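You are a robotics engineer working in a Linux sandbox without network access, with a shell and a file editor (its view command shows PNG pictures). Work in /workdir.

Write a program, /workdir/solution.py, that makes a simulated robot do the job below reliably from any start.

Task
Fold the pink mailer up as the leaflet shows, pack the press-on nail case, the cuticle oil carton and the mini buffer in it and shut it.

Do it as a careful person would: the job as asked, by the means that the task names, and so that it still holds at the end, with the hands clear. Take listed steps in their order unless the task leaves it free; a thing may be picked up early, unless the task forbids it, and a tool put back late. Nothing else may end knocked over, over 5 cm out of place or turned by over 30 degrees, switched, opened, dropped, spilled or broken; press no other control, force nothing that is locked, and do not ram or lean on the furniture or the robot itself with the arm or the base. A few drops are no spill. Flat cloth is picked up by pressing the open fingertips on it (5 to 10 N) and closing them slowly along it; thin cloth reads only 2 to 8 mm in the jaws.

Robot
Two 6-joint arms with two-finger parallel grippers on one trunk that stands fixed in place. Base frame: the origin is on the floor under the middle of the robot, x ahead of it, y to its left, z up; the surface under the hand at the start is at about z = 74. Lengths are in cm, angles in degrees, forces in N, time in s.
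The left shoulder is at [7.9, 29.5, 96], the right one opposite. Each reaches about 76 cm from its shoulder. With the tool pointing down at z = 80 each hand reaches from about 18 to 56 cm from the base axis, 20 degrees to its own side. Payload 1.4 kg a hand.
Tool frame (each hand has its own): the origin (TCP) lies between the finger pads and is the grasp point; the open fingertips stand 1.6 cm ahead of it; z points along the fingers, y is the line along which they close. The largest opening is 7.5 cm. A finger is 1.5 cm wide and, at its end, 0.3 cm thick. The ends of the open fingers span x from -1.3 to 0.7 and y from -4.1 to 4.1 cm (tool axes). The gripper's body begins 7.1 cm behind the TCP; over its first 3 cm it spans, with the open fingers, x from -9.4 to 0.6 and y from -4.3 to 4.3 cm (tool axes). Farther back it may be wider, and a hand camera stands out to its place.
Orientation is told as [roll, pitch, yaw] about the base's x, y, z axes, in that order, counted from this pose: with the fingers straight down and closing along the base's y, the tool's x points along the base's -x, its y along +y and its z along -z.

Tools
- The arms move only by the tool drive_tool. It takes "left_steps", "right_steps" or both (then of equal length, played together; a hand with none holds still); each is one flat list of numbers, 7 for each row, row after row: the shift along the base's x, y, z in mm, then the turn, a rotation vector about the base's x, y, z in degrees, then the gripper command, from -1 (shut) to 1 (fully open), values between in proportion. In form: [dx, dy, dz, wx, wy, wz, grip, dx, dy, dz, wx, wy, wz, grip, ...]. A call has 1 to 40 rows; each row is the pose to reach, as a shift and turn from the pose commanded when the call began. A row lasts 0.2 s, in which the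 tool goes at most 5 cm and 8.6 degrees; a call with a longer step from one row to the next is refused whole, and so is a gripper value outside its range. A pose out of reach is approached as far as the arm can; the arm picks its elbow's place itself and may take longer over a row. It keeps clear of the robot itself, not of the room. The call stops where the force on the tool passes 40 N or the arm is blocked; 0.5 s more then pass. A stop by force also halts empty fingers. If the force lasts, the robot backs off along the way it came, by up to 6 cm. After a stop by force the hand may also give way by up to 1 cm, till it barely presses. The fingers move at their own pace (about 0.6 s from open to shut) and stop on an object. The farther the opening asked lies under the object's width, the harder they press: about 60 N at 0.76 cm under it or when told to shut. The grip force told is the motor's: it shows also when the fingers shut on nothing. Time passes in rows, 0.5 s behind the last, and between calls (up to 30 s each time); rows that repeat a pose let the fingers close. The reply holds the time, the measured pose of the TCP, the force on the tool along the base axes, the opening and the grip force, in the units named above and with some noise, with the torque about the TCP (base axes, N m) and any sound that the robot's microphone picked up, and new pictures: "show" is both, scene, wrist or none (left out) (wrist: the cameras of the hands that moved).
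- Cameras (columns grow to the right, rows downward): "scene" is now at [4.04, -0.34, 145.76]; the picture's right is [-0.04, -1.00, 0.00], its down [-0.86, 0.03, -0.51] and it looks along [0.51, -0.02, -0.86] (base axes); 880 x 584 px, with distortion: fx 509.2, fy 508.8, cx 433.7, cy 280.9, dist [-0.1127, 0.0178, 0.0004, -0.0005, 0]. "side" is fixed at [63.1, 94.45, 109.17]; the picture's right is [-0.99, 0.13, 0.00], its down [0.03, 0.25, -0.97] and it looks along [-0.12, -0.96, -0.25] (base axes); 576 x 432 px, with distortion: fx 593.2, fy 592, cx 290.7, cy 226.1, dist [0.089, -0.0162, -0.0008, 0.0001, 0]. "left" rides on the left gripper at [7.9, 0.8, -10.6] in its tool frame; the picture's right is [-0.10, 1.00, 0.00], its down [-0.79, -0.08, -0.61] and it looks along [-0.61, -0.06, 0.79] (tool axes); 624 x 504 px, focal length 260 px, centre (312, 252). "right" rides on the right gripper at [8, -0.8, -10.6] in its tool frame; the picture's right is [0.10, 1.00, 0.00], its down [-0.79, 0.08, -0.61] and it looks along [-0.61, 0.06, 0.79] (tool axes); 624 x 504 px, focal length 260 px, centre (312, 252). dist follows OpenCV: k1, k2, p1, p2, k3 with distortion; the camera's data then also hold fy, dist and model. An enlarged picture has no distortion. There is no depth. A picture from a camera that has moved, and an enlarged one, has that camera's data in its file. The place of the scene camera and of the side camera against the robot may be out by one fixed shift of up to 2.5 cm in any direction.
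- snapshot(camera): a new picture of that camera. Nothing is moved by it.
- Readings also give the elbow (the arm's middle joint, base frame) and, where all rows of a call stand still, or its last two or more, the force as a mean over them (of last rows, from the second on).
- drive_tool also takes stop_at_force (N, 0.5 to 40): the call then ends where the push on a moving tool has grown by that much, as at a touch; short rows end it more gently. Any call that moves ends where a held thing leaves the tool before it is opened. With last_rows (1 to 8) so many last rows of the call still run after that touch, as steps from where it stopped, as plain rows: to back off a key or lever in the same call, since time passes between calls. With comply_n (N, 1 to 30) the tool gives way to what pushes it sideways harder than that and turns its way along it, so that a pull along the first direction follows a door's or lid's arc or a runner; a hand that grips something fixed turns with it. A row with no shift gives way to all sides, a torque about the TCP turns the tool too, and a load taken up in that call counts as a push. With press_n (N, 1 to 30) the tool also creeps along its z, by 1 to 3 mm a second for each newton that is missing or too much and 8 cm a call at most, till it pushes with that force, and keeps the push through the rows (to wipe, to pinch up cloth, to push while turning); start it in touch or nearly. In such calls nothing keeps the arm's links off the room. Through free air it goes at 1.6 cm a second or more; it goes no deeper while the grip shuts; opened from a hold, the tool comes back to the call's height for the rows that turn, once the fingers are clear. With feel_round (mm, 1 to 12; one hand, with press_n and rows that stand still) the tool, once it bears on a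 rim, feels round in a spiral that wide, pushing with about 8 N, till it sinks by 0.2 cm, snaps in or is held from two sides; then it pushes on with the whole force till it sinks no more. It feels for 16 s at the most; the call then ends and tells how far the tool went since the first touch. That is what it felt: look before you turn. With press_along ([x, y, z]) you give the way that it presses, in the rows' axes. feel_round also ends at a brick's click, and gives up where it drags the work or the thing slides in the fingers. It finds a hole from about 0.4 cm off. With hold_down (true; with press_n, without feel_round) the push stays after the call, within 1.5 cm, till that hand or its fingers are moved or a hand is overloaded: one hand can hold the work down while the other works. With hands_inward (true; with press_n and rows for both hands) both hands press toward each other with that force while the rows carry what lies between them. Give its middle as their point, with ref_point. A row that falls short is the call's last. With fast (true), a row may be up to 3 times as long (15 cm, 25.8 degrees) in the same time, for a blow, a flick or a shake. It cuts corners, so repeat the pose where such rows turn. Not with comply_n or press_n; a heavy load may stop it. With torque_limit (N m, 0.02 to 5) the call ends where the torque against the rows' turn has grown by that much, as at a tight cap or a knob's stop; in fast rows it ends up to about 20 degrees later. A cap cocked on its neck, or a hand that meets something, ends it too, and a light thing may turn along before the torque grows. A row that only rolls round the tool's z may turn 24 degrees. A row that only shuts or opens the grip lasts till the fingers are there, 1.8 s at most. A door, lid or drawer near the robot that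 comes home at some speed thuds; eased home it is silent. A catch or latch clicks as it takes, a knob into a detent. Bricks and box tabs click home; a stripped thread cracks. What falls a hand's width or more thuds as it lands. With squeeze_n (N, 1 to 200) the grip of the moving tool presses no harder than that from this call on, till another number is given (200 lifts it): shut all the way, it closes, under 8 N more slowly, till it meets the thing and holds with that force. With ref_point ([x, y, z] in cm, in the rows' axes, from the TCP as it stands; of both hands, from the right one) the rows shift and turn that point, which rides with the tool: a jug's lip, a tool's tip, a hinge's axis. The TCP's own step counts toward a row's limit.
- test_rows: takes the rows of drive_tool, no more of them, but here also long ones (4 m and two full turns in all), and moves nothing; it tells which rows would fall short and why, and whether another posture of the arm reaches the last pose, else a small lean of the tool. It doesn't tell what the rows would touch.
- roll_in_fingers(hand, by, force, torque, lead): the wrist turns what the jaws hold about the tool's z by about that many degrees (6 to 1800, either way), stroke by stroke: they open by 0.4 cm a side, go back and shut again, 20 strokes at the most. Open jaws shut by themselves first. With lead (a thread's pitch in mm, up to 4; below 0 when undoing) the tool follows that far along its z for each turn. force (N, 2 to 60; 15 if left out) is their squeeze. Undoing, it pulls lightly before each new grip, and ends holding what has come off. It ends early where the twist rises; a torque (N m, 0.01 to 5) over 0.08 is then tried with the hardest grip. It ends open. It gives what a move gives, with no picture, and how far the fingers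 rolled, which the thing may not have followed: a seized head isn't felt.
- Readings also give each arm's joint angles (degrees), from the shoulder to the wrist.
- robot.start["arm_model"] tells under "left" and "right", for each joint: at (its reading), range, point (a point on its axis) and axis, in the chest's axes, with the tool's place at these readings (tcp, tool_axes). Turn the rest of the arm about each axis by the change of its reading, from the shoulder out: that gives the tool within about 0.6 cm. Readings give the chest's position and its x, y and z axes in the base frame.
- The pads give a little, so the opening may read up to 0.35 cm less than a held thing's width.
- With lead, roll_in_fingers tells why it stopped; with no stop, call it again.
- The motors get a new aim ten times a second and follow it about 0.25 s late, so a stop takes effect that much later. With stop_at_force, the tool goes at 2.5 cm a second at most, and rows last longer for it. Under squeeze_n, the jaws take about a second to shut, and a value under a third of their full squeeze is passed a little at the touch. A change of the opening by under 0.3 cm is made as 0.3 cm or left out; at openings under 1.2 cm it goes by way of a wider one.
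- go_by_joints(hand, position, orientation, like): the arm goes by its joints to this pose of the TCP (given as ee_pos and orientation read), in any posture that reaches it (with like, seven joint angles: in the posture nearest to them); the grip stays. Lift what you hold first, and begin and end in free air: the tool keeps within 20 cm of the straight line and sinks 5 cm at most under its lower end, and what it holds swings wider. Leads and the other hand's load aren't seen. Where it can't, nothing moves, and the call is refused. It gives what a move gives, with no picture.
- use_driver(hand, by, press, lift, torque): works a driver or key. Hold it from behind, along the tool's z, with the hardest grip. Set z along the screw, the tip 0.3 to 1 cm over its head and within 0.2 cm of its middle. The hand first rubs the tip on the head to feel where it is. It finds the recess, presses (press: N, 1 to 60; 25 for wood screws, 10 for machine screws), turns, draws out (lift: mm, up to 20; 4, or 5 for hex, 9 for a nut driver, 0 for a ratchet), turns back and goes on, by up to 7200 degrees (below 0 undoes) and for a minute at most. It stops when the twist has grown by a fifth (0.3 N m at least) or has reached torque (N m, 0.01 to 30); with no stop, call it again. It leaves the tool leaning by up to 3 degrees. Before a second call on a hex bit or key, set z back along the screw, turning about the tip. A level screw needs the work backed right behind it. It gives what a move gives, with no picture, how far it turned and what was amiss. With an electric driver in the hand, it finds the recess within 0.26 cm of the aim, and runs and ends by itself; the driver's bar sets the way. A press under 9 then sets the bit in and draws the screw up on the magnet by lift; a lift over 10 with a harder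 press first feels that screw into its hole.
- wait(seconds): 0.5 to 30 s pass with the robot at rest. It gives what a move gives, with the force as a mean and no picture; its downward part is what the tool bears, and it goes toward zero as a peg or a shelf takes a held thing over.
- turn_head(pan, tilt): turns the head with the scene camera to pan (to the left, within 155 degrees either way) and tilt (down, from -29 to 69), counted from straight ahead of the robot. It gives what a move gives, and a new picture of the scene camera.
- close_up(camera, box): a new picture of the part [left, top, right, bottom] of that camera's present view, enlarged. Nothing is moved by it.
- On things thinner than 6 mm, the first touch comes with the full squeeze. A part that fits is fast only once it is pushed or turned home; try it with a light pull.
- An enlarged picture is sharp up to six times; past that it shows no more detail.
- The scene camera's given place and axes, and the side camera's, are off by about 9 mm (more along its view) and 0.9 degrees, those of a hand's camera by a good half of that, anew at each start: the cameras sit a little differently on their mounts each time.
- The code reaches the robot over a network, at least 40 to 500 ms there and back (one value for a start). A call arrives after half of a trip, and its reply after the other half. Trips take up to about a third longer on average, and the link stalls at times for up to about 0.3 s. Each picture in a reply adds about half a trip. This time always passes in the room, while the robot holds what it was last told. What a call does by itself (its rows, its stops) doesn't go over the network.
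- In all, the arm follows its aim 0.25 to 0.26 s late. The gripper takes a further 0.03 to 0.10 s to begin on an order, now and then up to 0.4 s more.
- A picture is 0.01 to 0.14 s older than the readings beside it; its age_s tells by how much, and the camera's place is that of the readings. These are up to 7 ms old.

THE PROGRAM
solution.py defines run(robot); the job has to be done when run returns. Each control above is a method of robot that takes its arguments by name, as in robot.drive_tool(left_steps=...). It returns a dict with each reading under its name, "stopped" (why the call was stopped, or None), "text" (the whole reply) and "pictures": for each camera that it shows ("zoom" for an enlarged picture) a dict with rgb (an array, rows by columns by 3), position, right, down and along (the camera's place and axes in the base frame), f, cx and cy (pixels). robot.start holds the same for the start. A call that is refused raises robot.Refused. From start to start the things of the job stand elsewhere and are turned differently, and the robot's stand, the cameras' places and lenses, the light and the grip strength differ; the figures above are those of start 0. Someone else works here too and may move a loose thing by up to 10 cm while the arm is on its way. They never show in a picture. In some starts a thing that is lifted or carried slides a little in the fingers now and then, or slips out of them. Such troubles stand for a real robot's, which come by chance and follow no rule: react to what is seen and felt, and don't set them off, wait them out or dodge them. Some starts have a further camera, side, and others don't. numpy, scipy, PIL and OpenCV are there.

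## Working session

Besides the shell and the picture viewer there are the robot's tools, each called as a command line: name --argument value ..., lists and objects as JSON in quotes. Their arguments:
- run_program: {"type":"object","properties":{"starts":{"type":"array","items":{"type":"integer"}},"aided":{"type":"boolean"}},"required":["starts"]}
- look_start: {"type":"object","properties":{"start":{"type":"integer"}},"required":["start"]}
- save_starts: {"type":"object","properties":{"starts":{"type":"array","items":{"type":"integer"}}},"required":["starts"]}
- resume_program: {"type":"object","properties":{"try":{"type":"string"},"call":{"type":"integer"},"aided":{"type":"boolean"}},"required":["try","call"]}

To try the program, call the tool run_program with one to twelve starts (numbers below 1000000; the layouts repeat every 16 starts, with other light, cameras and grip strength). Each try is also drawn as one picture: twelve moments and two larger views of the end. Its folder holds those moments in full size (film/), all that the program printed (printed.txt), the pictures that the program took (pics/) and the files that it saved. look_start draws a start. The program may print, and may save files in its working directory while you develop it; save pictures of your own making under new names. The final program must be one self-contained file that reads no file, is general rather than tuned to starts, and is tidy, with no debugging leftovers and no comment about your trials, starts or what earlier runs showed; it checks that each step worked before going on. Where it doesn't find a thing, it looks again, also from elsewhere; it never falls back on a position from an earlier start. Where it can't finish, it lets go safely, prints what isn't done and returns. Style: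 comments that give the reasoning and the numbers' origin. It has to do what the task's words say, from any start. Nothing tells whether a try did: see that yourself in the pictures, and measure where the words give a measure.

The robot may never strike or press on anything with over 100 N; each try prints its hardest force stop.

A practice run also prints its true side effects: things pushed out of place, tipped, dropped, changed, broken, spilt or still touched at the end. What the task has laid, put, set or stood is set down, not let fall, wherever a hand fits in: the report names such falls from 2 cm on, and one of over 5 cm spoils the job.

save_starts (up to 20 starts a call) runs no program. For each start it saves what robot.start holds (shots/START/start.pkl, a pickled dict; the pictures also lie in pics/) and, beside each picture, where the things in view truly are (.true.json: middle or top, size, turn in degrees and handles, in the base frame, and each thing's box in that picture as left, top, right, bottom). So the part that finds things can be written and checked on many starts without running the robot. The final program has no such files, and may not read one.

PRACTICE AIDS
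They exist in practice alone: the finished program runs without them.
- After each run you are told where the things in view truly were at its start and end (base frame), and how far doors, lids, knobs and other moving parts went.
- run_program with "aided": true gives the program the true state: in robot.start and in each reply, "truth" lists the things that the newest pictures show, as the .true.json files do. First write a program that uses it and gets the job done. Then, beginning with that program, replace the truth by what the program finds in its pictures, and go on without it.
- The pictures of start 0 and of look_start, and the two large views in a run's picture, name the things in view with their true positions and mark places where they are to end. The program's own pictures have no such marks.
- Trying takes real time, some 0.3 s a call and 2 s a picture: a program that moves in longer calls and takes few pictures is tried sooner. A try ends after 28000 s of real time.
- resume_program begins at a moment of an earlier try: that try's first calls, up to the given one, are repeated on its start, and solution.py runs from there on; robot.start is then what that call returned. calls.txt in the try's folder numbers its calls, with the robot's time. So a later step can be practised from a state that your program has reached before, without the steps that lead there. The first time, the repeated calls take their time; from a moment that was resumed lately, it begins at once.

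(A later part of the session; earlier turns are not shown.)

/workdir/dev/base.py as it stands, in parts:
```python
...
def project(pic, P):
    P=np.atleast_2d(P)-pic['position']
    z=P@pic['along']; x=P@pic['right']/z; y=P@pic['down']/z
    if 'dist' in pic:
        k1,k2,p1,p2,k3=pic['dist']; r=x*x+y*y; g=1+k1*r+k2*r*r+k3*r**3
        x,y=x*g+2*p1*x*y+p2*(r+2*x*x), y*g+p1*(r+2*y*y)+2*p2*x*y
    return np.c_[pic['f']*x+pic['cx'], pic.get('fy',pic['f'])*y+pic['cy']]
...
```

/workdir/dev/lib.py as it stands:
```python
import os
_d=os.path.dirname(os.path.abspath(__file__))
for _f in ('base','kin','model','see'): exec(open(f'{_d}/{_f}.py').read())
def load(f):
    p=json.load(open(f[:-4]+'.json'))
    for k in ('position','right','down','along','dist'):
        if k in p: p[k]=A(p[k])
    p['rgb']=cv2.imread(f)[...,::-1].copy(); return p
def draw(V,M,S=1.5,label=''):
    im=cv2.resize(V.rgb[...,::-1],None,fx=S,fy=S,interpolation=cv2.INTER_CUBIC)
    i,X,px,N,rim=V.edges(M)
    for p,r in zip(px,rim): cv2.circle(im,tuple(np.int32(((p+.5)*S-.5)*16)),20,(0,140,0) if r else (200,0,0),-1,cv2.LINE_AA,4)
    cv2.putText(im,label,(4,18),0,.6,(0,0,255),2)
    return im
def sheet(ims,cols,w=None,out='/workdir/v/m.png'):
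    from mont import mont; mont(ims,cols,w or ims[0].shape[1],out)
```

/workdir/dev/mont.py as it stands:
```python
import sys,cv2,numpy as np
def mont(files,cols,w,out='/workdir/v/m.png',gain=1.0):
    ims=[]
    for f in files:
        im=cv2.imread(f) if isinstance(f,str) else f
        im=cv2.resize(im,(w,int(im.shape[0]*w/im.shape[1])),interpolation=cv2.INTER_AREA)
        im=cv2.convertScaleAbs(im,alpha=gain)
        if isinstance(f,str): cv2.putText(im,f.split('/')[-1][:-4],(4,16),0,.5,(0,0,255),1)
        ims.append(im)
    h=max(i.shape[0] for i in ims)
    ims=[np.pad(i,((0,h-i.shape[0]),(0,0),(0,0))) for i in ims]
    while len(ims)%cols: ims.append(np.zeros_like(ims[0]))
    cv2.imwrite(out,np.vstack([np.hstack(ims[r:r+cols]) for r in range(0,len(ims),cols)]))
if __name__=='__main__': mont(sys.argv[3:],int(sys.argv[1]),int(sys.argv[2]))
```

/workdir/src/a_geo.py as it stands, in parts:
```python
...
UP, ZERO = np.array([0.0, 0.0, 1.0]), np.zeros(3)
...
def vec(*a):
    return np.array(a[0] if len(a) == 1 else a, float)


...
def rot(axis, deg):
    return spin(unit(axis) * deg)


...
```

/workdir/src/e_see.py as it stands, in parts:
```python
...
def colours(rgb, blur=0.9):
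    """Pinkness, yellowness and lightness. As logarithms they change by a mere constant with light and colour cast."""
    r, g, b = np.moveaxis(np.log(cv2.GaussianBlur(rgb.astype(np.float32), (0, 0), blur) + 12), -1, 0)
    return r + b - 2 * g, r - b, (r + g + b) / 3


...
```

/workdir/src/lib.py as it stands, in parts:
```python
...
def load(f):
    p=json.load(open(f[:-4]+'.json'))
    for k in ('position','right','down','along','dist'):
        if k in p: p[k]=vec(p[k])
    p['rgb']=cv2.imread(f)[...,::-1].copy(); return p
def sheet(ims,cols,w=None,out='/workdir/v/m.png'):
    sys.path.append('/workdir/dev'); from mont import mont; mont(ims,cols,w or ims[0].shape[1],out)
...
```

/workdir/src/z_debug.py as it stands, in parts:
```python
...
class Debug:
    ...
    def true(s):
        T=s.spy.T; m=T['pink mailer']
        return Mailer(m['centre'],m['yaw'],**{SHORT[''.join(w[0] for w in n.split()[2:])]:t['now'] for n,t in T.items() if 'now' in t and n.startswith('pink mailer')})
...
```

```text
truly, at the end (base frame, cm): pink mailer middle [30.6, -13.9, 74.1], turned -106.0 degrees; press-on nail case middle [59.9, 16.3, 75.2], turned -45.0 degrees; pink mailer inside top [30.9, -14.0, 74.3], turned -106.0 degrees; cuticle oil carton middle [54.8, 11.3, 75.2], turned -45.0 degrees; mini buffer middle [50.8, 7.3, 75.2], turned -45.0 degrees; cream order tray middle [55.7, 12.1, 74.6], turned -45.0 degrees; pink mailer left lid wing middle [50.9, -8.3, 74.1], turned to 0.0 degrees (shut 90.0, open 0.0); pink mailer left inner wall middle [36.1, 5.2, 74.1], turned to 0.0 degrees (shut 90.0, open 0.0); pink mailer left back ear middle [42.5, -4.7, 74.1], turned to 0.0 degrees (shut 90.0, open 0.0); pink mailer left wall top middle [35.1, 2.0, 74.1], turned to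 0.0 degrees (shut 90.0, open 0.0); pink mailer left outer wall middle [34.2, -1.4, 74.1], turned to -0.0 degrees (shut 90.0, open 0.0); pink mailer lid middle [47.8, -18.9, 74.1], turned to -0.0 degrees (shut 90.0, open 0.0); pink mailer back wall middle [39.3, -16.4, 74.1], turned to -0.0 degrees (shut 90.0, open 0.0); pink mailer left front ear middle [25.3, 0.2, 74.1], turned to -0.0 degrees (shut 90.0, open 0.0); pink mailer tuck flap middle [56.0, -21.2, 74.1], turned to -0.0 degrees (shut 90.0, open 0.0); pink staff t-shirt middle [86.9, -9.8, 78.9], its own corners (two of the hem, then the upper outer ends) [[96.1, -18.2, 75.3], [86.4, -8.7, 74.5], [99.4, -11.6, 74.5], [87.9, -19.4, 74.5]], the middle of its top edge [79.4, 2.1, 74.6], 12% lying open
truly, parts that move: pink mailer back wall turns from 90 (shut) to 0 (open) degrees: -0 at the start, -0 to -0 on the way, -0 at the end; pink mailer left inner wall turns from 90 (shut) to 0 (open) degrees: 0 at the start, 0 to 0 on the way, 0 at the end; pink mailer right back ear turns from 90 (shut) to 0 (open) degrees: 0 at the start, 0 to 0 on the way, 0 at the end; pink mailer lid turns from 90 (shut) to 0 (open) degrees: -0 at the start, -0 to -0 on the way, -0 at the end; pink mailer left back ear turns from 90 (shut) to 0 (open) degrees: 0 at the start, 0 to 0 on the way, 0 at the end; pink mailer right outer wall turns from 90 (shut) to 0 (open) degrees: -0 at the start, -0 to -0 on the way, -0 at the end; pink mailer left wall top turns from 90 (shut) to 0 (open) degrees: 0 at the start, 0 to 0 on the way, 0 at the end; pink mailer front wall turns from 90 (shut) to 0 (open) degrees: 0 at the start, 0 to 0 on the way, 0 at the end
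   >> 4 3.55 times; it has an f, cx and cy of its own

start 6: the program ran to its end; ended at 25 s after 6 calls; force stops 0; side effects: none; picture: runs/102_start6/film.png
truly, at the start (base frame, cm): pink mailer middle [34.1, -26.3, 74.1], turned -118.0 degrees; press-on nail case middle [66.4, -1.8, 75.2], turned 155.0 degrees; pink mailer inside top [34.5, -26.5, 74.3], turned -118.0 degrees; cuticle oil carton middle [69.5, 4.7, 75.2], turned 155.0 degrees; mini buffer middle [71.9, 9.8, 75.2], turned 155.0 degrees; pink mailer front wall middle [26.2, -22.0, 74.1], turned to 0.0 degrees (shut 90.0, open 0.0); pink mailer back wall middle [42.1, -30.5, 74.1], turned to -0.0 degrees (shut 90.0, open 0.0); pink mailer left front ear middle [32.0, -11.4, 74.1], turned to -0.0 degrees (shut 90.0, open 0.0); pink mailer right front ear middle [20.6, -32.8, 74.1], turned to -0.0 degrees (shut 90.0, open 0.0); pink mailer left outer wall middle [40.3, -14.8, 74.1], turned to -0.0 degrees (shut 90.0, open 0.0); pink mailer right outer wall middle [28.0, -37.7, 74.1], turned to -0.0 degrees (shut 90.0, open 0.0); pink mailer left wall top middle [41.9, -11.7, 74.1], turned to 0.0 degrees (shut 90.0, open 0.0); pink mailer right wall top middle [26.4, -40.8, 74.1], turned to 0.0 degrees (shut 90.0, open 0.0); pink mailer left back ear middle [47.7, -19.8, 74.1], turned to 0.0 degrees (shut 90.0, open 0.0); pink mailer right back ear middle [36.3, -41.2, 74.1], turned to 0.0 degrees (shut 90.0, open 0.0); pink mailer left inner wall middle [43.5, -8.7, 74.1], turned to 0.0 degrees (shut 90.0, open 0.0)
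truly, at the end (base frame, cm): pink mailer middle [34.1, -26.3, 74.1], turned -118.0 degrees; press-on nail case middle [66.4, -1.8, 75.2], turned 155.0 degrees; pink mailer inside top [34.5, -26.5, 74.3], turned -118.0 degrees; cuticle oil carton middle [69.5, 4.7, 75.2], turned 155.0 degrees; mini buffer middle [71.9, 9.8, 75.2], turned 155.0 degrees; cream order tray middle [69.0, 3.6, 74.6], turned 155.0 degrees; pink mailer left inner wall middle [43.5, -8.7, 74.1], turned to 0.0 degrees (shut 90.0, open 0.0); pink mailer left wall top middle [41.9, -11.7, 74.1], turned to 0.0 degrees (shut 90.0, open 0.0); pink mailer left outer wall middle [40.3, -14.8, 74.1], turned to -0.0 degrees (shut 90.0, open 0.0); pink mailer left back ear middle [47.7, -19.8, 74.1], turned to 0.0 degrees (shut 90.0, open 0.0); pink mailer right inner wall middle [24.8, -43.8, 74.1], turned to 0.0 degrees (shut 90.0, open 0.0); pink mailer right wall top middle [26.4, -40.8, 74.1], turned to 0.0 degrees (shut 90.0, open 0.0); pink mailer left lid wing middle [55.2, -25.0, 74.1], turned to 0.0 degrees (shut 90.0, open 0.0); pink mailer left front ear middle [32.0, -11.4, 74.1], turned to -0.0 degrees (shut 90.0, open 0.0); pink mailer right outer wall middle [28.0, -37.7, 74.1], turned to -0.0 degrees (shut 90.0, open 0.0); pink mailer right back ear middle [36.3, -41.2, 74.1], turned to 0.0 degrees (shut 90.0, open 0.0)
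truly, parts that move: pink mailer front wall turns from 90 (shut) to 0 (open) degrees: 0 at the start, 0 to 0 on the way, 0 at the end; pink mailer back wall turns from 90 (shut) to 0 (open) degrees: -0 at the start, -0 to -0 on the way, -0 at the end; pink mailer left front ear turns from 90 (shut) to 0 (open) degrees: -0 at the start, -0 to -0 on the way, -0 at the end; pink mailer right front ear turns from 90 (shut) to 0 (open) degrees: -0 at the start, -0 to -0 on the way, -0 at the end; pink mailer left outer wall turns from 90 (shut) to 0 (open) degrees: -0 at the start, -0 to -0 on the way, -0 at the end; pink mailer right outer wall turns from 90 (shut) to 0 (open) degrees: -0 at the start, -0 to -0 on the way, -0 at the end; pink mailer left wall top turns from 90 (shut) to 0 (open) degrees: 0 at the start, 0 to 0 on the way, 0 at the end; pink mailer right wall top turns from 90 (shut) to 0 (open) degrees: 0 at the start, 0 to 0 on the way, 0 at the end
   >> 4 3.50 times; it has an f, cx and cy of its own

start 7: the program ran to its end; ended at 24 s after 6 calls; force stops 0; side effects: none; picture: runs/102_start7/film.png
truly, at the start (base frame, cm): pink mailer middle [44.8, -22.0, 74.1], turned -64.0 degrees; press-on nail case middle [50.6, 17.5, 75.2], turned -28.0 degrees; pink mailer inside top [45.1, -21.9, 74.3], turned -64.0 degrees; cuticle oil carton middle [47.2, 11.1, 75.2], turned -28.0 degrees; mini buffer middle [44.6, 6.2, 75.2], turned -28.0 degrees; pink mailer front wall middle [36.6, -25.9, 74.1], turned to 0.0 degrees (shut 90.0, open 0.0); pink mailer left front ear middle [31.5, -15.0, 74.1], turned to -0.0 degrees (shut 90.0, open 0.0); pink mailer left outer wall middle [39.1, -10.3, 74.1], turned to -0.0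 degrees (shut 90.0, open 0.0); pink mailer left wall top middle [37.6, -7.2, 74.1], turned to 0.0 degrees (shut 90.0, open 0.0); pink mailer right front ear middle [41.9, -36.8, 74.1], turned to -0.0 degrees (shut 90.0, open 0.0); pink mailer left inner wall middle [36.2, -4.1, 74.1], turned to 0.0 degrees (shut 90.0, open 0.0); pink mailer back wall middle [52.9, -18.1, 74.1], turned to -0.0 degrees (shut 90.0, open 0.0); pink mailer right outer wall middle [50.4, -33.8, 74.1], turned to -0.0 degrees (shut 90.0, open 0.0); pink mailer left back ear middle [47.6, -7.3, 74.1], turned to 0.0 degrees (shut 90.0, open 0.0); pink mailer right wall top middle [51.9, -36.9, 74.1], turned to 0.0 degrees (shut 90.0, open 0.0); pink mailer right back ear middle [58.0, -29.1, 74.1], turned to 0.0 degrees (shut 90.0, open 0.0)
truly, at the end (base frame, cm): pink mailer middle [44.8, -22.0, 74.1], turned -64.0 degrees; press-on nail case middle [50.6, 17.5, 75.2], turned -28.0 degrees; pink mailer inside top [45.1, -21.9, 74.3], turned -64.0 degrees; cuticle oil carton middle [47.2, 11.1, 75.2], turned -28.0 degrees; mini buffer middle [44.6, 6.2, 75.2], turned -28.0 degrees; cream order tray middle [47.8, 12.2, 74.6], turned -28.0 degrees; pink mailer left lid wing middle [56.2, -4.3, 74.1], turned to 0.0 degrees (shut 90.0, open 0.0); pink mailer left back ear middle [47.6, -7.3, 74.1], turned to 0.0 degrees (shut 90.0, open 0.0); pink mailer left inner wall middle [36.2, -4.1, 74.1], turned to 0.0 degrees (shut 90.0, open 0.0); pink mailer left wall top middle [37.6, -7.2, 74.1], turned to 0.0 degrees (shut 90.0, open 0.0); pink mailer left outer wall middle [39.1, -10.3, 74.1], turned to -0.0 degrees (shut 90.0, open 0.0); pink mailer lid middle [60.9, -14.3, 74.1], turned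 to -0.0 degrees (shut 90.0, open 0.0); pink mailer back wall middle [52.9, -18.1, 74.1], turned to -0.0 degrees (shut 90.0, open 0.0); pink mailer left front ear middle [31.5, -15.0, 74.1], turned to -0.0 degrees (shut 90.0, open 0.0); pink mailer tuck flap middle [68.6, -10.6, 74.1], turned to -0.0 degrees (shut 90.0, open 0.0); pink staff t-shirt middle [83.4, 19.6, 78.9], its own corners (two of the hem, then the upper outer ends) [[95.8, 20.1, 75.3], [82.3, 19.9, 74.5], [93.5, 27.1, 74.5], [90.8, 13.4, 74.5]], the middle of its top edge [69.7, 22.6, 74.6], 12% lying open
truly, parts that move: pink mailer front wall turns from 90 (shut) to 0 (open) degrees: 0 at the start, 0 to 0 on the way, 0 at the end; pink mailer left front ear turns from 90 (shut) to 0 (open) degrees: -0 at the start, -0 to -0 on the way, -0 at the end; pink mailer left outer wall turns from 90 (shut) to 0 (open) degrees: -0 at the start, -0 to -0 on the way, -0 at the end; pink mailer left wall top turns from 90 (shut) to 0 (open) degrees: 0 at the start, 0 to 0 on the way, 0 at the end; pink mailer right front ear turns from 90 (shut) to 0 (open) degrees: -0 at the start, -0 to -0 on the way, -0 at the end; pink mailer left inner wall turns from 90 (shut) to 0 (open) degrees: 0 at the start, 0 to 0 on the way, 0 at the end; pink mailer back wall turns from 90 (shut) to 0 (open) degrees: -0 at the start, -0 to -0 on the way, -0 at the end; pink mailer right outer wall turns from 90 (shut) to 0 (open) degrees: -0 at the start, -0 to -0 on the way, -0 at the end
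   >> 4 3.55 times; it has an f, cx and cy of its own

start 8: the program ran to its end; ended at 27 s after 7 calls; force stops 0; side effects: none; picture: runs/102_start8/film.png
truly, at the start (base frame, cm): pink mailer middle [29.9, -25.0, 74.1], turned -107.0 degrees; press-on nail case middle [55.8, 0.0, 75.2], turned 148.0 degrees; pink mailer inside top [30.3, -25.1, 74.3], turned -107.0 degrees; cuticle oil carton middle [59.6, 6.1, 75.2], turned 148.0 degrees; mini buffer middle [62.6, 10.8, 75.2], turned 148.0 degrees; pink mailer back wall middle [38.6, -27.7, 74.1], turned to -0.0 degrees (shut 90.0, open 0.0); pink mailer lid middle [47.1, -30.2, 74.1], turned to -0.0 degrees (shut 90.0, open 0.0); pink mailer right back ear middle [34.9, -39.2, 74.1], turned to 0.0 degrees (shut 90.0, open 0.0); pink mailer left back ear middle [42.0, -16.0, 74.1], turned to 0.0 degrees (shut 90.0, open 0.0); pink mailer right lid wing middle [44.0, -40.8, 74.1], turned to 0.0 degrees (shut 90.0, open 0.0); pink mailer right outer wall middle [26.2, -37.5, 74.1], turned to -0.0 degrees (shut 90.0, open 0.0); pink mailer left inner wall middle [35.7, -6.0, 74.1], turned to 0.0 degrees (shut 90.0, open 0.0); pink mailer left lid wing middle [50.4, -19.7, 74.1], turned to 0.0 degrees (shut 90.0, open 0.0); pink mailer left outer wall middle [33.7, -12.6, 74.1], turned to -0.0 degrees (shut 90.0, open 0.0); pink mailer right wall top middle [25.1, -40.8, 74.1], turned to 0.0 degrees (shut 90.0, open 0.0); pink mailer front wall middle [21.3, -22.4, 74.1], turned to 0.0 degrees (shut 90.0, open 0.0)
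truly, at the end (base frame, cm): pink mailer middle [29.9, -25.0, 74.1], turned -107.0 degrees; press-on nail case middle [55.8, 0.0, 75.2], turned 148.0 degrees; pink mailer inside top [30.3, -25.1, 74.3], turned -107.0 degrees; cuticle oil carton middle [59.6, 6.1, 75.2], turned 148.0 degrees; mini buffer middle [62.6, 10.8, 75.2], turned 148.0 degrees; cream order tray middle [59.0, 5.1, 74.6], turned 148.0 degrees; pink mailer left inner wall middle [35.7, -6.0, 74.1], turned to 0.0 degrees (shut 90.0, open 0.0); pink mailer left lid wing middle [50.4, -19.7, 74.1], turned to 0.0 degrees (shut 90.0, open 0.0); pink mailer left back ear middle [42.0, -16.0, 74.1], turned to 0.0 degrees (shut 90.0, open 0.0); pink mailer left wall top middle [34.7, -9.2, 74.1], turned to 0.0 degrees (shut 90.0, open 0.0); pink mailer left outer wall middle [33.7, -12.6, 74.1], turned to -0.0 degrees (shut 90.0, open 0.0); pink mailer right inner wall middle [24.2, -44.1, 74.1], turned to 0.0 degrees (shut 90.0, open 0.0); pink mailer right wall top middle [25.1, -40.8, 74.1], turned to 0.0 degrees (shut 90.0, open 0.0); pink mailer right outer wall middle [26.2, -37.5, 74.1], turned to -0.0 degrees (shut 90.0, open 0.0); pink staff t-shirt middle [90.5, -13.3, 78.9], its own corners (two of the hem, then the upper outer ends) [[99.6, -21.7, 75.3], [89.9, -12.3, 74.5], [102.9, -15.2, 74.5], [91.4, -23.0, 74.5]], the middle of its top edge [83.0, -1.5, 74.6], 12% lying open; shirt basket middle [90.2, -12.4, 77.5], turned -135.0 degrees
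truly, parts that move: pink mailer back wall turns from 90 (shut) to 0 (open) degrees: -0 at the start, -0 to -0 on the way, -0 at the end; pink mailer lid turns from 90 (shut) to 0 (open) degrees: -0 at the start, -0 to -0 on the way, -0 at the end; pink mailer right back ear turns from 90 (shut) to 0 (open) degrees: 0 at the start, 0 to 0 on the way, 0 at the end; pink mailer left back ear turns from 90 (shut) to 0 (open) degrees: 0 at the start, 0 to 0 on the way, 0 at the end; pink mailer right lid wing turns from 90 (shut) to 0 (open) degrees: 0 at the start, 0 to 0 on the way, 0 at the end; pink mailer right outer wall turns from 90 (shut) to 0 (open) degrees: -0 at the start, -0 to -0 on the way, -0 at the end; pink mailer left inner wall turns from 90 (shut) to 0 (open) degrees: 0 at the start, 0 to 0 on the way, 0 at the end; pink mailer left lid wing turns from 90 (shut) to 0 (open) degrees: 0 at the start, 0 to 0 on the way, 0 at the end
   >> 5 3.55 times; it has an f, cx and cy of its own

start 11: the program ran to its end; ended at 28 s after 7 calls; force stops 0; side effects: none; picture: runs/102_start11/film.png
truly, at the start (base frame, cm): pink mailer middle [28.8, -9.6, 74.1], turned -161.0 degrees; press-on nail case middle [64.1, 13.7, 75.2], turned -20.0 degrees; pink mailer inside top [28.9, -10.0, 74.3], turned -161.0 degrees; cuticle oil carton middle [61.6, 6.9, 75.2], turned -20.0 degrees; mini buffer middle [59.6, 1.7, 75.2], turned -20.0 degrees; pink mailer back wall middle [31.7, -18.2, 74.1], turned to -0.0 degrees (shut 90.0, open 0.0); pink mailer left outer wall middle [41.1, -5.5, 74.1], turned to -0.0 degrees (shut 90.0, open 0.0); pink mailer front wall middle [25.9, -1.1, 74.1], turned to 0.0 degrees (shut 90.0, open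 0.0); pink mailer left back ear middle [43.1, -14.2, 74.1], turned to 0.0 degrees (shut 90.0, open 0.0); pink mailer right outer wall middle [16.5, -13.8, 74.1], turned to -0.0 degrees (shut 90.0, open 0.0); pink mailer right back ear middle [20.1, -21.9, 74.1], turned to 0.0 degrees (shut 90.0, open 0.0); pink mailer left wall top middle [44.4, -4.4, 74.1], turned to 0.0 degrees (shut 90.0, open 0.0); pink mailer lid middle [34.5, -26.6, 74.1], turned to -0.0 degrees (shut 90.0, open 0.0); pink mailer left front ear middle [37.4, 2.7, 74.1], turned to -0.0 degrees (shut 90.0, open 0.0); pink mailer right front ear middle [14.5, -5.0, 74.1], turned to -0.0 degrees (shut 90.0, open 0.0); pink mailer left lid wing middle [45.0, -23.2, 74.1], turned to 0.0 degrees (shut 90.0, open 0.0)
truly, at the end (base frame, cm): pink mailer middle [28.8, -9.6, 74.1], turned -161.0 degrees; press-on nail case middle [64.1, 13.7, 75.2], turned -20.0 degrees; pink mailer inside top [28.9, -10.0, 74.3], turned -161.0 degrees; cuticle oil carton middle [61.6, 6.9, 75.2], turned -20.0 degrees; mini buffer middle [59.6, 1.7, 75.2], turned -20.0 degrees; cream order tray middle [62.0, 8.0, 74.6], turned -20.0 degrees; pink mailer left inner wall middle [47.7, -3.3, 74.1], turned to 0.0 degrees (shut 90.0, open 0.0); pink mailer left wall top middle [44.4, -4.4, 74.1], turned to 0.0 degrees (shut 90.0, open 0.0); pink mailer left outer wall middle [41.1, -5.5, 74.1], turned to -0.0 degrees (shut 90.0, open 0.0); pink mailer left front ear middle [37.4, 2.7, 74.1], turned to -0.0 degrees (shut 90.0, open 0.0); pink mailer left back ear middle [43.1, -14.2, 74.1], turned to 0.0 degrees (shut 90.0, open 0.0); pink staff t-shirt middle [90.5, -6.2, 78.9], its own corners (two of the hem, then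 the upper outer ends) [[99.6, -14.6, 75.3], [89.9, -5.2, 74.5], [102.9, -8.1, 74.5], [91.4, -15.9, 74.5]], the middle of its top edge [83.0, 5.6, 74.6], 12% lying open; shirt basket middle [90.2, -5.3, 77.5], turned -135.0 degrees; pink mailer left lid wing middle [45.0, -23.2, 74.1], turned to 0.0 degrees (shut 90.0, open 0.0); pink mailer front wall middle [25.9, -1.1, 74.1], turned to 0.0 degrees (shut 90.0, open 0.0); pink mailer back wall middle [31.7, -18.2, 74.1], turned to -0.0 degrees (shut 90.0, open 0.0)
truly, parts that move: pink mailer back wall turns from 90 (shut) to 0 (open) degrees: -0 at the start, -0 to -0 on the way, -0 at the end; pink mailer left outer wall turns from 90 (shut) to 0 (open) degrees: -0 at the start, -0 to -0 on the way, -0 at the end; pink mailer front wall turns from 90 (shut) to 0 (open) degrees: 0 at the start, 0 to 0 on the way, 0 at the end; pink mailer left back ear turns from 90 (shut) to 0 (open) degrees: 0 at the start, 0 to 0 on the way, 0 at the end; pink mailer right outer wall turns from 90 (shut) to 0 (open) degrees: -0 at the start, -0 to -0 on the way, -0 at the end; pink mailer right back ear turns from 90 (shut) to 0 (open) degrees: 0 at the start, 0 to 0 on the way, 0 at the end; pink mailer left wall top turns from 90 (shut) to 0 (open) degrees: 0 at the start, 0 to 0 on the way, 0 at the end; pink mailer lid turns from 90 (shut) to 0 (open) degrees: -0 at the start, -0 to -0 on the way, -0 at the end
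   >> 5 3.54 times; it has an f, cx and cy of its own

start 12: the program ran to its end; ended at 30 s after 7 calls; force stops 0; side effects: none; picture: runs/102_start12/film.png
truly, at the start (base frame, cm): pink mailer middle [37.9, -7.5, 74.1], turned -111.0 degrees; press-on nail case middle [72.3, 16.5, 75.2], turned -54.0 degrees; pink mailer inside top [38.2, -7.6, 74.3], turned -111.0 degrees; cuticle oil carton middle [66.5, 12.3, 75.2], turned -54.0 degrees; mini buffer middle [61.9, 9.1, 75.2], turned -54.0 degrees; pink mailer front wall middle [29.5, -4.2, 74.1], turned to 0.0 degrees (shut 90.0, open 0.0); pink mailer right front ear middle [25.2, -15.5, 74.1], turned to -0.0 degrees (shut 90.0, open 0.0); pink mailer right outer wall middle [33.2, -19.6, 74.1], turned to -0.0 degrees (shut 90.0, open 0.0); pink mailer right wall top middle [31.9, -22.8, 74.1], turned to 0.0 degrees (shut 90.0, open 0.0); pink mailer left front ear middle [33.9, 7.1, 74.1], turned to -0.0 degrees (shut 90.0, open 0.0); pink mailer left inner wall middle [45.1, 11.1, 74.1], turned to 0.0 degrees (shut 90.0, open 0.0); pink mailer back wall middle [46.3, -10.7, 74.1], turned to -0.0 degrees (shut 90.0, open 0.0); pink mailer left wall top middle [43.8, 7.9, 74.1], turned to 0.0 degrees (shut 90.0, open 0.0); pink mailer right back ear middle [41.8, -22.0, 74.1], turned to 0.0 degrees (shut 90.0, open 0.0); pink mailer right inner wall middle [30.7, -26.0, 74.1], turned to 0.0 degrees (shut 90.0, open 0.0); pink mailer left outer wall middle [42.6, 4.7, 74.1], turned to -0.0 degrees (shut 90.0, open 0.0)
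truly, at the end (base frame, cm): pink mailer middle [37.9, -7.5, 74.1], turned -111.0 degrees; press-on nail case middle [72.3, 16.5, 75.2], turned -54.0 degrees; pink mailer inside top [38.2, -7.6, 74.3], turned -111.0 degrees; cuticle oil carton middle [66.5, 12.3, 75.2], turned -54.0 degrees; mini buffer middle [61.9, 9.1, 75.2], turned -54.0 degrees; cream order tray middle [67.4, 13.0, 74.6], turned -54.0 degrees; pink mailer left inner wall middle [45.1, 11.1, 74.1], turned to 0.0 degrees (shut 90.0, open 0.0); pink mailer left back ear middle [50.6, 0.6, 74.1], turned to 0.0 degrees (shut 90.0, open 0.0); pink mailer left lid wing middle [58.7, -3.7, 74.1], turned to 0.0 degrees (shut 90.0, open 0.0); pink mailer left wall top middle [43.8, 7.9, 74.1], turned to 0.0 degrees (shut 90.0, open 0.0); pink mailer left outer wall middle [42.6, 4.7, 74.1], turned to -0.0 degrees (shut 90.0, open 0.0); pink mailer left front ear middle [33.9, 7.1, 74.1], turned to -0.0 degrees (shut 90.0, open 0.0); pink mailer lid middle [54.6, -14.0, 74.1], turned to -0.0 degrees (shut 90.0, open 0.0); pink mailer back wall middle [46.3, -10.7, 74.1], turned to -0.0 degrees (shut 90.0, open 0.0); pink mailer tuck flap middle [62.5, -17.0, 74.1], turned to -0.0 degrees (shut 90.0, open 0.0); pink mailer front wall middle [29.5, -4.2, 74.1], turned to 0.0 degrees (shut 90.0, open 0.0)
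truly, parts that move: pink mailer front wall turns from 90 (shut) to 0 (open) degrees: 0 at the start, 0 to 0 on the way, 0 at the end; pink mailer right front ear turns from 90 (shut) to 0 (open) degrees: -0 at the start, -0 to -0 on the way, -0 at the end; pink mailer right outer wall turns from 90 (shut) to 0 (open) degrees: -0 at the start, -0 to -0 on the way, -0 at the end; pink mailer right wall top turns from 90 (shut) to 0 (open) degrees: 0 at the start, 0 to 0 on the way, 0 at the end; pink mailer left front ear turns from 90 (shut) to 0 (open) degrees: -0 at the start, -0 to -0 on the way, -0 at the end; pink mailer left inner wall turns from 90 (shut) to 0 (open) degrees: 0 at the start, 0 to 0 on the way, 0 at the end; pink mailer back wall turns from 90 (shut) to 0 (open) degrees: -0 at the start, -0 to -0 on the way, -0 at the end; pink mailer left wall top turns from 90 (shut) to 0 (open) degrees: 0 at the start, 0 to 0 on the way, 0 at the end
   >> 5 3.50 times; it has an f, cx and cy of its own

start 14: the program ran to its end; ended at 28 s after 7 calls; force stops 0; side effects: none; picture: runs/102_start14/film.png
truly, at the start (base frame, cm): pink mailer middle [32.5, -18.2, 74.1], turned -97.0 degrees; press-on nail case middle [40.0, 22.6, 75.2], turned -21.0 degrees; pink mailer inside top [32.9, -18.3, 74.3], turned -97.0 degrees; cuticle oil carton middle [37.4, 15.8, 75.2], turned -21.0 degrees; mini buffer middle [35.4, 10.6, 75.2], turned -21.0 degrees; pink mailer back wall middle [41.5, -19.3, 74.1], turned to -0.0 degrees (shut 90.0, open 0.0); pink mailer left inner wall middle [34.9, 1.5, 74.1], turned to 0.0 degrees (shut 90.0, open 0.0); cream order tray middle [37.8, 17.0, 74.6], turned -21.0 degrees; pink mailer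 front wall middle [23.6, -17.2, 74.1], turned to 0.0 degrees (shut 90.0, open 0.0); pink mailer left wall top middle [34.5, -1.9, 74.1], turned to 0.0 degrees (shut 90.0, open 0.0); pink mailer right outer wall middle [31.0, -31.1, 74.1], turned to -0.0 degrees (shut 90.0, open 0.0); pink mailer left outer wall middle [34.1, -5.3, 74.1], turned to -0.0 degrees (shut 90.0, open 0.0); pink mailer right back ear middle [39.9, -31.3, 74.1], turned to 0.0 degrees (shut 90.0, open 0.0); pink mailer left back ear middle [42.8, -7.3, 74.1], turned to 0.0 degrees (shut 90.0, open 0.0); pink mailer lid middle [50.3, -20.4, 74.1], turned to -0.0 degrees (shut 90.0, open 0.0); pink mailer left front ear middle [25.1, -5.1, 74.1], turned to -0.0 degrees (shut 90.0, open 0.0)
truly, at the end (base frame, cm): pink mailer middle [32.5, -18.2, 74.1], turned -97.0 degrees; press-on nail case middle [40.0, 22.6, 75.2], turned -21.0 degrees; pink mailer inside top [32.9, -18.3, 74.3], turned -97.0 degrees; cuticle oil carton middle [37.4, 15.8, 75.2], turned -21.0 degrees; mini buffer middle [35.4, 10.6, 75.2], turned -21.0 degrees; cream order tray middle [37.8, 17.0, 74.6], turned -21.0 degrees; pink mailer left inner wall middle [34.9, 1.5, 74.1], turned to 0.0 degrees (shut 90.0, open 0.0); pink mailer left wall top middle [34.5, -1.9, 74.1], turned to 0.0 degrees (shut 90.0, open 0.0); pink mailer left outer wall middle [34.1, -5.3, 74.1], turned to -0.0 degrees (shut 90.0, open 0.0); pink mailer left back ear middle [42.8, -7.3, 74.1], turned to 0.0 degrees (shut 90.0, open 0.0); pink mailer left front ear middle [25.1, -5.1, 74.1], turned to -0.0 degrees (shut 90.0, open 0.0); pink mailer left lid wing middle [51.7, -9.4, 74.1], turned to 0.0 degrees (shut 90.0, open 0.0); pink mailer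 back wall middle [41.5, -19.3, 74.1], turned to -0.0 degrees (shut 90.0, open 0.0); pink mailer front wall middle [23.6, -17.2, 74.1], turned to 0.0 degrees (shut 90.0, open 0.0); pink mailer right inner wall middle [30.1, -38.0, 74.1], turned to 0.0 degrees (shut 90.0, open 0.0); pink staff t-shirt middle [73.4, 29.6, 78.9], its own corners (two of the hem, then the upper outer ends) [[85.8, 30.1, 75.3], [72.3, 29.9, 74.5], [83.5, 37.1, 74.5], [80.8, 23.4, 74.5]], the middle of its top edge [59.7, 32.6, 74.6], 12% lying open
truly, parts that move: pink mailer back wall turns from 90 (shut) to 0 (open) degrees: -0 at the start, -0 to -0 on the way, -0 at the end; pink mailer left inner wall turns from 90 (shut) to 0 (open) degrees: 0 at the start, 0 to 0 on the way, 0 at the end; pink mailer front wall turns from 90 (shut) to 0 (open) degrees: 0 at the start, 0 to 0 on the way, 0 at the end; pink mailer left wall top turns from 90 (shut) to 0 (open) degrees: 0 at the start, 0 to 0 on the way, 0 at the end; pink mailer right outer wall turns from 90 (shut) to 0 (open) degrees: -0 at the start, -0 to -0 on the way, -0 at the end; pink mailer left outer wall turns from 90 (shut) to 0 (open) degrees: -0 at the start, -0 to -0 on the way, -0 at the end; pink mailer right back ear turns from 90 (shut) to 0 (open) degrees: 0 at the start, 0 to 0 on the way, 0 at the end; pink mailer left back ear turns from 90 (shut) to 0 (open) degrees: 0 at the start, 0 to 0 on the way, 0 at the end
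   >> 5 3.52 times; it has an f, cx and cy of its own
```

```bash
cd /workdir/src; ls ../runs/102_start0/pics; python3 - <<'E'
from lib import *
import glob
ims=[]
for s in (0,1,2,6,8,11,12,14):
    p=load(sorted(glob.glob(f'/workdir/runs/102_start{s}/pics/*scene.png'))[-1])
    X,Y=np.meshgrid(np.arange(105,10,-1/3),np.arange(62,-72,-1/3),indexing='ij')
    m=project(p,np.stack([X,Y,0*X+74],-1).reshape(-1,3)).reshape(*X.shape,2)
    im=cv2.remap(p['rgb'],np.float32(m),None,1)[...,::-1].copy()
    for x in range(20,101,20):
        for y in range(-60,61,20): cv2.circle(im,(int((62-y)*3),int((105-x)*3)),1,(0,0,0),-1)
    ims.append(im)
sheet(ims,4)
E
```

```text
000_left.json
000_left.png
000_right.json
000_right.png
000_scene.json
000_scene.png
000_side.json
000_side.png
006_scene.json
006_scene.png
007_zoom.json
007_zoom.png
010_left.json
010_left.png
```

View /workdir/v/m.png

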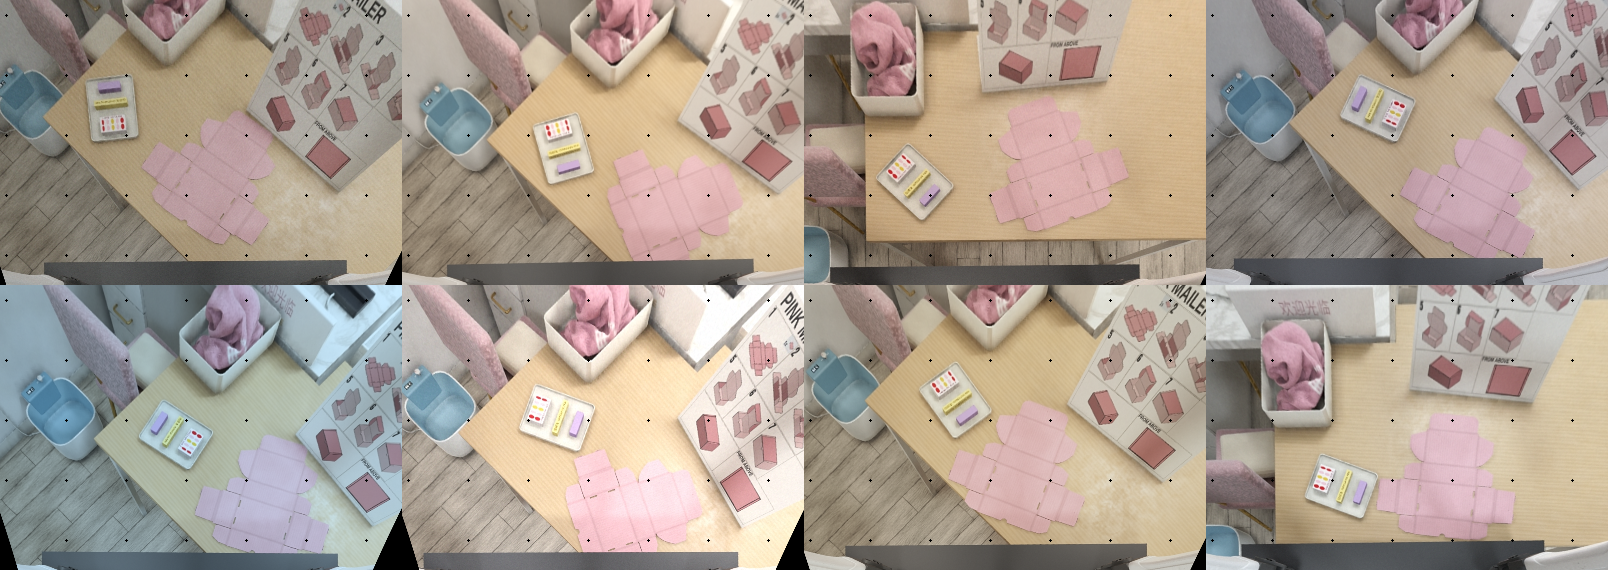

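```bash
cd /workdir/src; cat >> lib.py <<'E'
def top(p,z=74):
    X,Y=np.meshgrid(np.arange(105,10,-1/2),np.arange(62,-72,-1/2),indexing='ij')
    m=project(p,np.stack([X,Y,0*X+z],-1).reshape(-1,3)).reshape(*X.shape,2)
    return lambda im:cv2.remap(im,np.float32(m),None,1)
def shot(s,cam='scene',run=102): return load(sorted(_g.glob(f'/workdir/runs/{run}_start{s}/pics/*{cam}.png'))[-1])
def truth(s): return {t['name']:t for t in json.load(open(f'/workdir/shots/{s}/pics/000_scene.true.json'))['things']}
SET=(0,1,2,3,4,5,6,7,8,11,12,14)
E
python3 - <<'E'
from lib import *
A=[];B=[]
for s in (0,3,8,11,14):
    p=shot(s); T=top(p); pk,ye,li=[T(c) for c in colours(p['rgb'],1.2)]
    w=(slice(70,160),slice(80,200)); sel=(ye[w]-2*pk[w]); sel=sel>np.percentile(sel,65); p0,y0=np.median(pk[w][sel]),np.median(ye[w][sel]); print(s,p0,y0)
    A.append(cv2.applyColorMap(np.uint8(np.clip((pk-p0+.1)/.5,0,1)*255),cv2.COLORMAP_JET)); B.append(cv2.applyColorMap(np.uint8(np.clip((ye-y0+.4)/.5,0,1)*255),cv2.COLORMAP_JET))
sheet(A+B,5)
E
```

```text
0 -0.10371744 0.29958832
3 -0.0682351 0.37232402
8 -0.15061432 0.06434528
11 -0.074469194 0.30759263
14 -0.08157165 0.24469921
```

View /workdir/v/m.png

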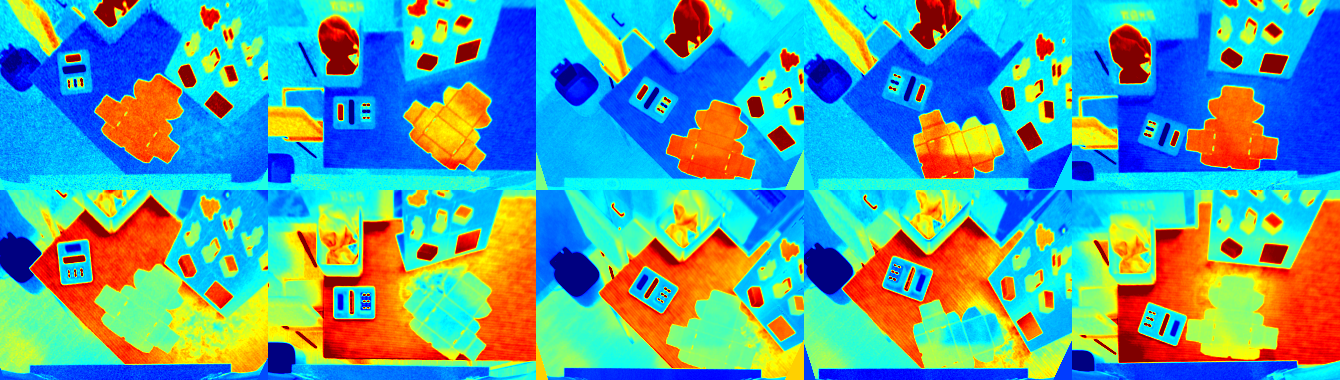

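```bash
cd /workdir; python3 dev/mont.py 4 380 runs/102_start{0,8,11,3}/pics/*zoom.png $(for s in 0 8 11 3; do ls runs/102_start$s/pics/*left.png | tail -1; done); cat runs/102_start0/pics/007_zoom.json | tr -d ' \n'; echo; cat runs/102_start0/pics/006_scene.json | tr -d ' \n'
```

```text
{"position":[3.97,-0.43,145.7],"right":[-0.05,-0.9987,0.0],"down":[-0.8639,0.0433,-0.5018],"along":[0.5012,-0.0251,-0.865],"f":1737.0,"cx":1028.1,"cy":702.9,"age_s":0.085}
{"position":[3.97,-0.43,145.7],"right":[-0.05,-0.9987,0.0],"down":[-0.8639,0.0433,-0.5018],"along":[0.5012,-0.0251,-0.865],"f":509.2,"cx":433.7,"cy":280.9,"fy":508.8,"dist":[-0.1127,0.0178,0.0004,-0.0005,0],"model":"radial","age_s":0.079}
```

View /workdir/v/m.png

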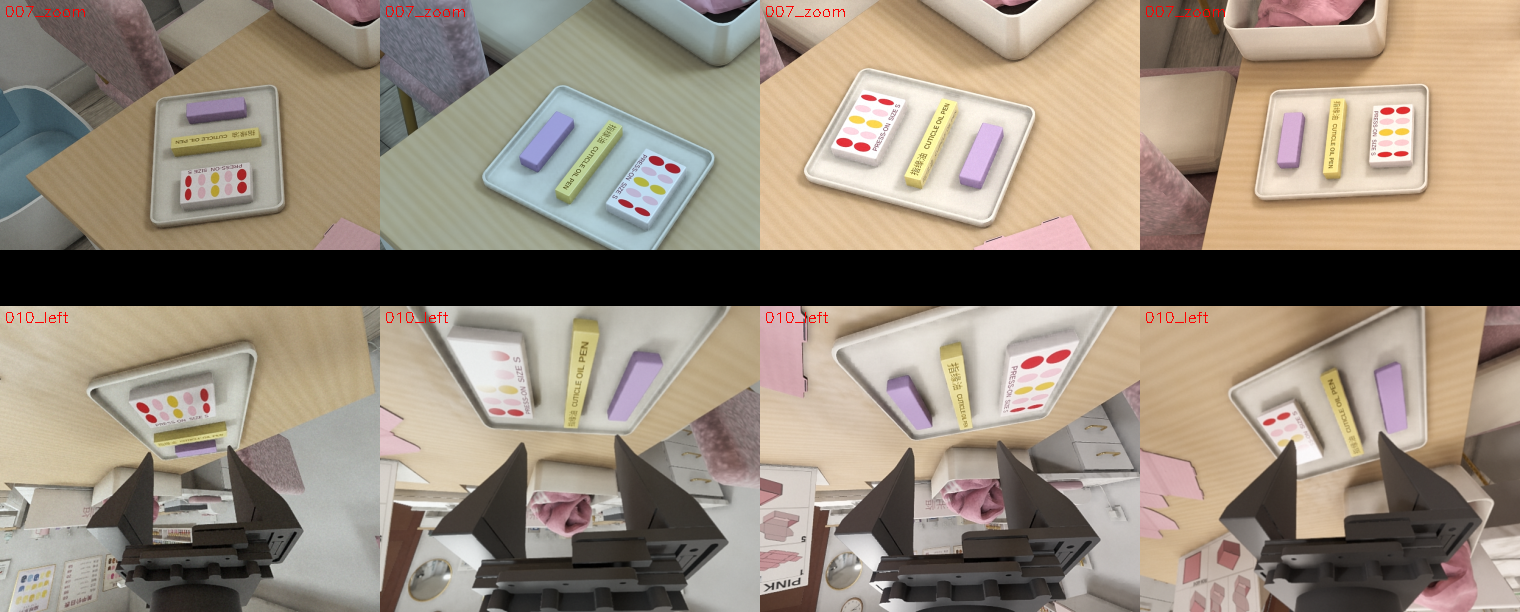

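```bash
cd /workdir/src; python3 - <<'E'
from lib import *
# measure the case's print in its own frame, and item colours against wood
ims=[]
for s in (3,14,2):
    p=shot(s,'zoom'); t=truth(s)['press-on nail case']; R=rot(UP,t['yaw']); c=vec(t['centre'])+.8*UP
    a,b=np.meshgrid(np.arange(-8,8,.04),np.arange(6,-6,-.04)); P=c+a[...,None]*R[:,0]+b[...,None]*R[:,1]
    im=cv2.remap(p['rgb'],np.float32(project(p,P.reshape(-1,3)).reshape(*a.shape,2)),None,1); pk,ye,li=colours(im)
    for m in (pk>.7,pk<-.45):
        n,l,st,ce=cv2.connectedComponentsWithStats(np.uint8(m)); print(s,[(round(x*.04-8,2),round(6-y*.04,2),round(float(w)*.04,2),round(float(h)*.04,2)) for (x,y),(_,_,w,h,ar) in zip(ce[1:].tolist(),st[1:]) if 150<ar<1500])
    ims.append(im[...,::-1].copy())
sheet(ims,3)
for s in SET:
  for cam in ('scene','zoom','left'):
    p=shot(s,cam); pk,ye,li=colours(p['rgb']); w=ye-2*pk; lo,hi=np.percentile(w,(82,95)); k=(w>lo)&(w<hi); p0,y0=np.median(pk[k]),np.median(ye[k]); pk=pk-p0; ye=ye-y0
    n=300 if cam=='scene' else 1500
    print(f'{s} {p0:.2f} {y0:.2f} b{np.sort((pk-ye).ravel())[-n]:.2f} c{np.sort(pk.ravel())[n]:.2f} r{np.sort(pk.ravel())[-n//5]:.2f}',end=' | ')
  print()
E
```

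```text
3 [(-1.44, 1.35, 1.0, 1.68), (4.84, 1.23, 0.68, 1.68), (-1.48, -0.61, 1.0, 1.68), (4.8, -0.73, 0.68, 1.64)]
3 [(1.7, 1.29, 0.88, 1.68), (1.67, -0.67, 0.92, 1.68)]
14 [(2.91, 0.89, 0.68, 1.68), (-3.39, 0.8, 1.04, 1.72), (2.94, -1.08, 0.68, 1.64), (-3.36, -1.17, 1.08, 1.72)]
14 [(-0.24, 0.85, 0.92, 1.68), (-0.2, -1.12, 0.92, 1.64)]
2 [(-5.97, 1.1, 1.08, 1.76), (0.47, 1.11, 0.72, 1.76), (-5.96, -0.93, 1.08, 1.76), (0.48, -0.92, 0.68, 1.72)]
2 [(-2.75, 1.1, 0.96, 1.72), (-2.74, -0.93, 0.96, 1.72)]
0 -0.09 0.26 b0.70 c-0.27 r0.68 | 0 -0.13 0.38 b0.93 c-0.33 r1.53 | 0 -0.12 0.31 b0.59 c-0.31 r1.21 | 
1 -0.09 0.32 b0.74 c-0.29 r0.70 | 1 -0.13 0.46 b0.98 c-0.31 r1.59 | 1 -0.12 0.37 b0.87 c-0.27 r1.25 | 
2 -0.09 0.37 b0.75 c-0.29 r0.91 | 2 -0.10 0.46 b0.95 c-0.34 r1.82 | 2 -0.09 0.35 b0.84 c-0.25 r1.28 | 
3 -0.07 0.37 b0.74 c-0.28 r0.73 | 3 -0.08 0.46 b0.89 c-0.33 r1.53 | 3 -0.07 0.38 b0.83 c-0.27 r0.65 | 
4 -0.09 0.30 b0.79 c-0.31 r0.95 | 4 -0.12 0.38 b0.97 c-0.36 r1.56 | 4 -0.09 0.37 b0.86 c-0.28 r1.45 | 
5 -0.04 0.30 b0.74 c-0.28 r0.91 | 5 -0.09 0.42 b1.00 c-0.31 r1.55 | 5 -0.06 0.31 b0.81 c-0.30 r1.39 | 
6 -0.04 0.23 b0.65 c-0.30 r0.82 | 6 -0.07 0.33 b0.90 c-0.29 r1.84 | 6 -0.08 0.23 b0.62 c-0.11 r0.63 | 
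7 -0.02 0.27 b0.68 c-0.28 r0.86 | 7 -0.03 0.35 b0.84 c-0.30 r1.68 | 7 -0.06 0.26 b0.76 c-0.25 r1.51 | 
8 -0.13 0.03 b0.71 c-0.25 r0.84 | 8 -0.16 0.13 b0.92 c-0.33 r1.75 | 8 -0.09 0.28 b0.73 c-0.28 r0.66 | 
11 -0.07 0.29 b0.70 c-0.24 r0.78 | 11 -0.08 0.38 b0.89 c-0.35 r1.59 | 11 -0.04 0.25 b0.67 c-0.29 r1.26 | 
12 -0.11 0.30 b0.71 c-0.24 r0.59 | 12 -0.15 0.45 b0.97 c-0.28 r1.46 | 12 -0.08 0.38 b0.86 c-0.21 r0.65 | 
14 -0.09 0.26 b0.77 c-0.31 r0.93 | 14 -0.12 0.36 b0.97 c-0.33 r1.77 | 14 -0.08 0.36 b0.87 c-0.29 r1.56 | 
```

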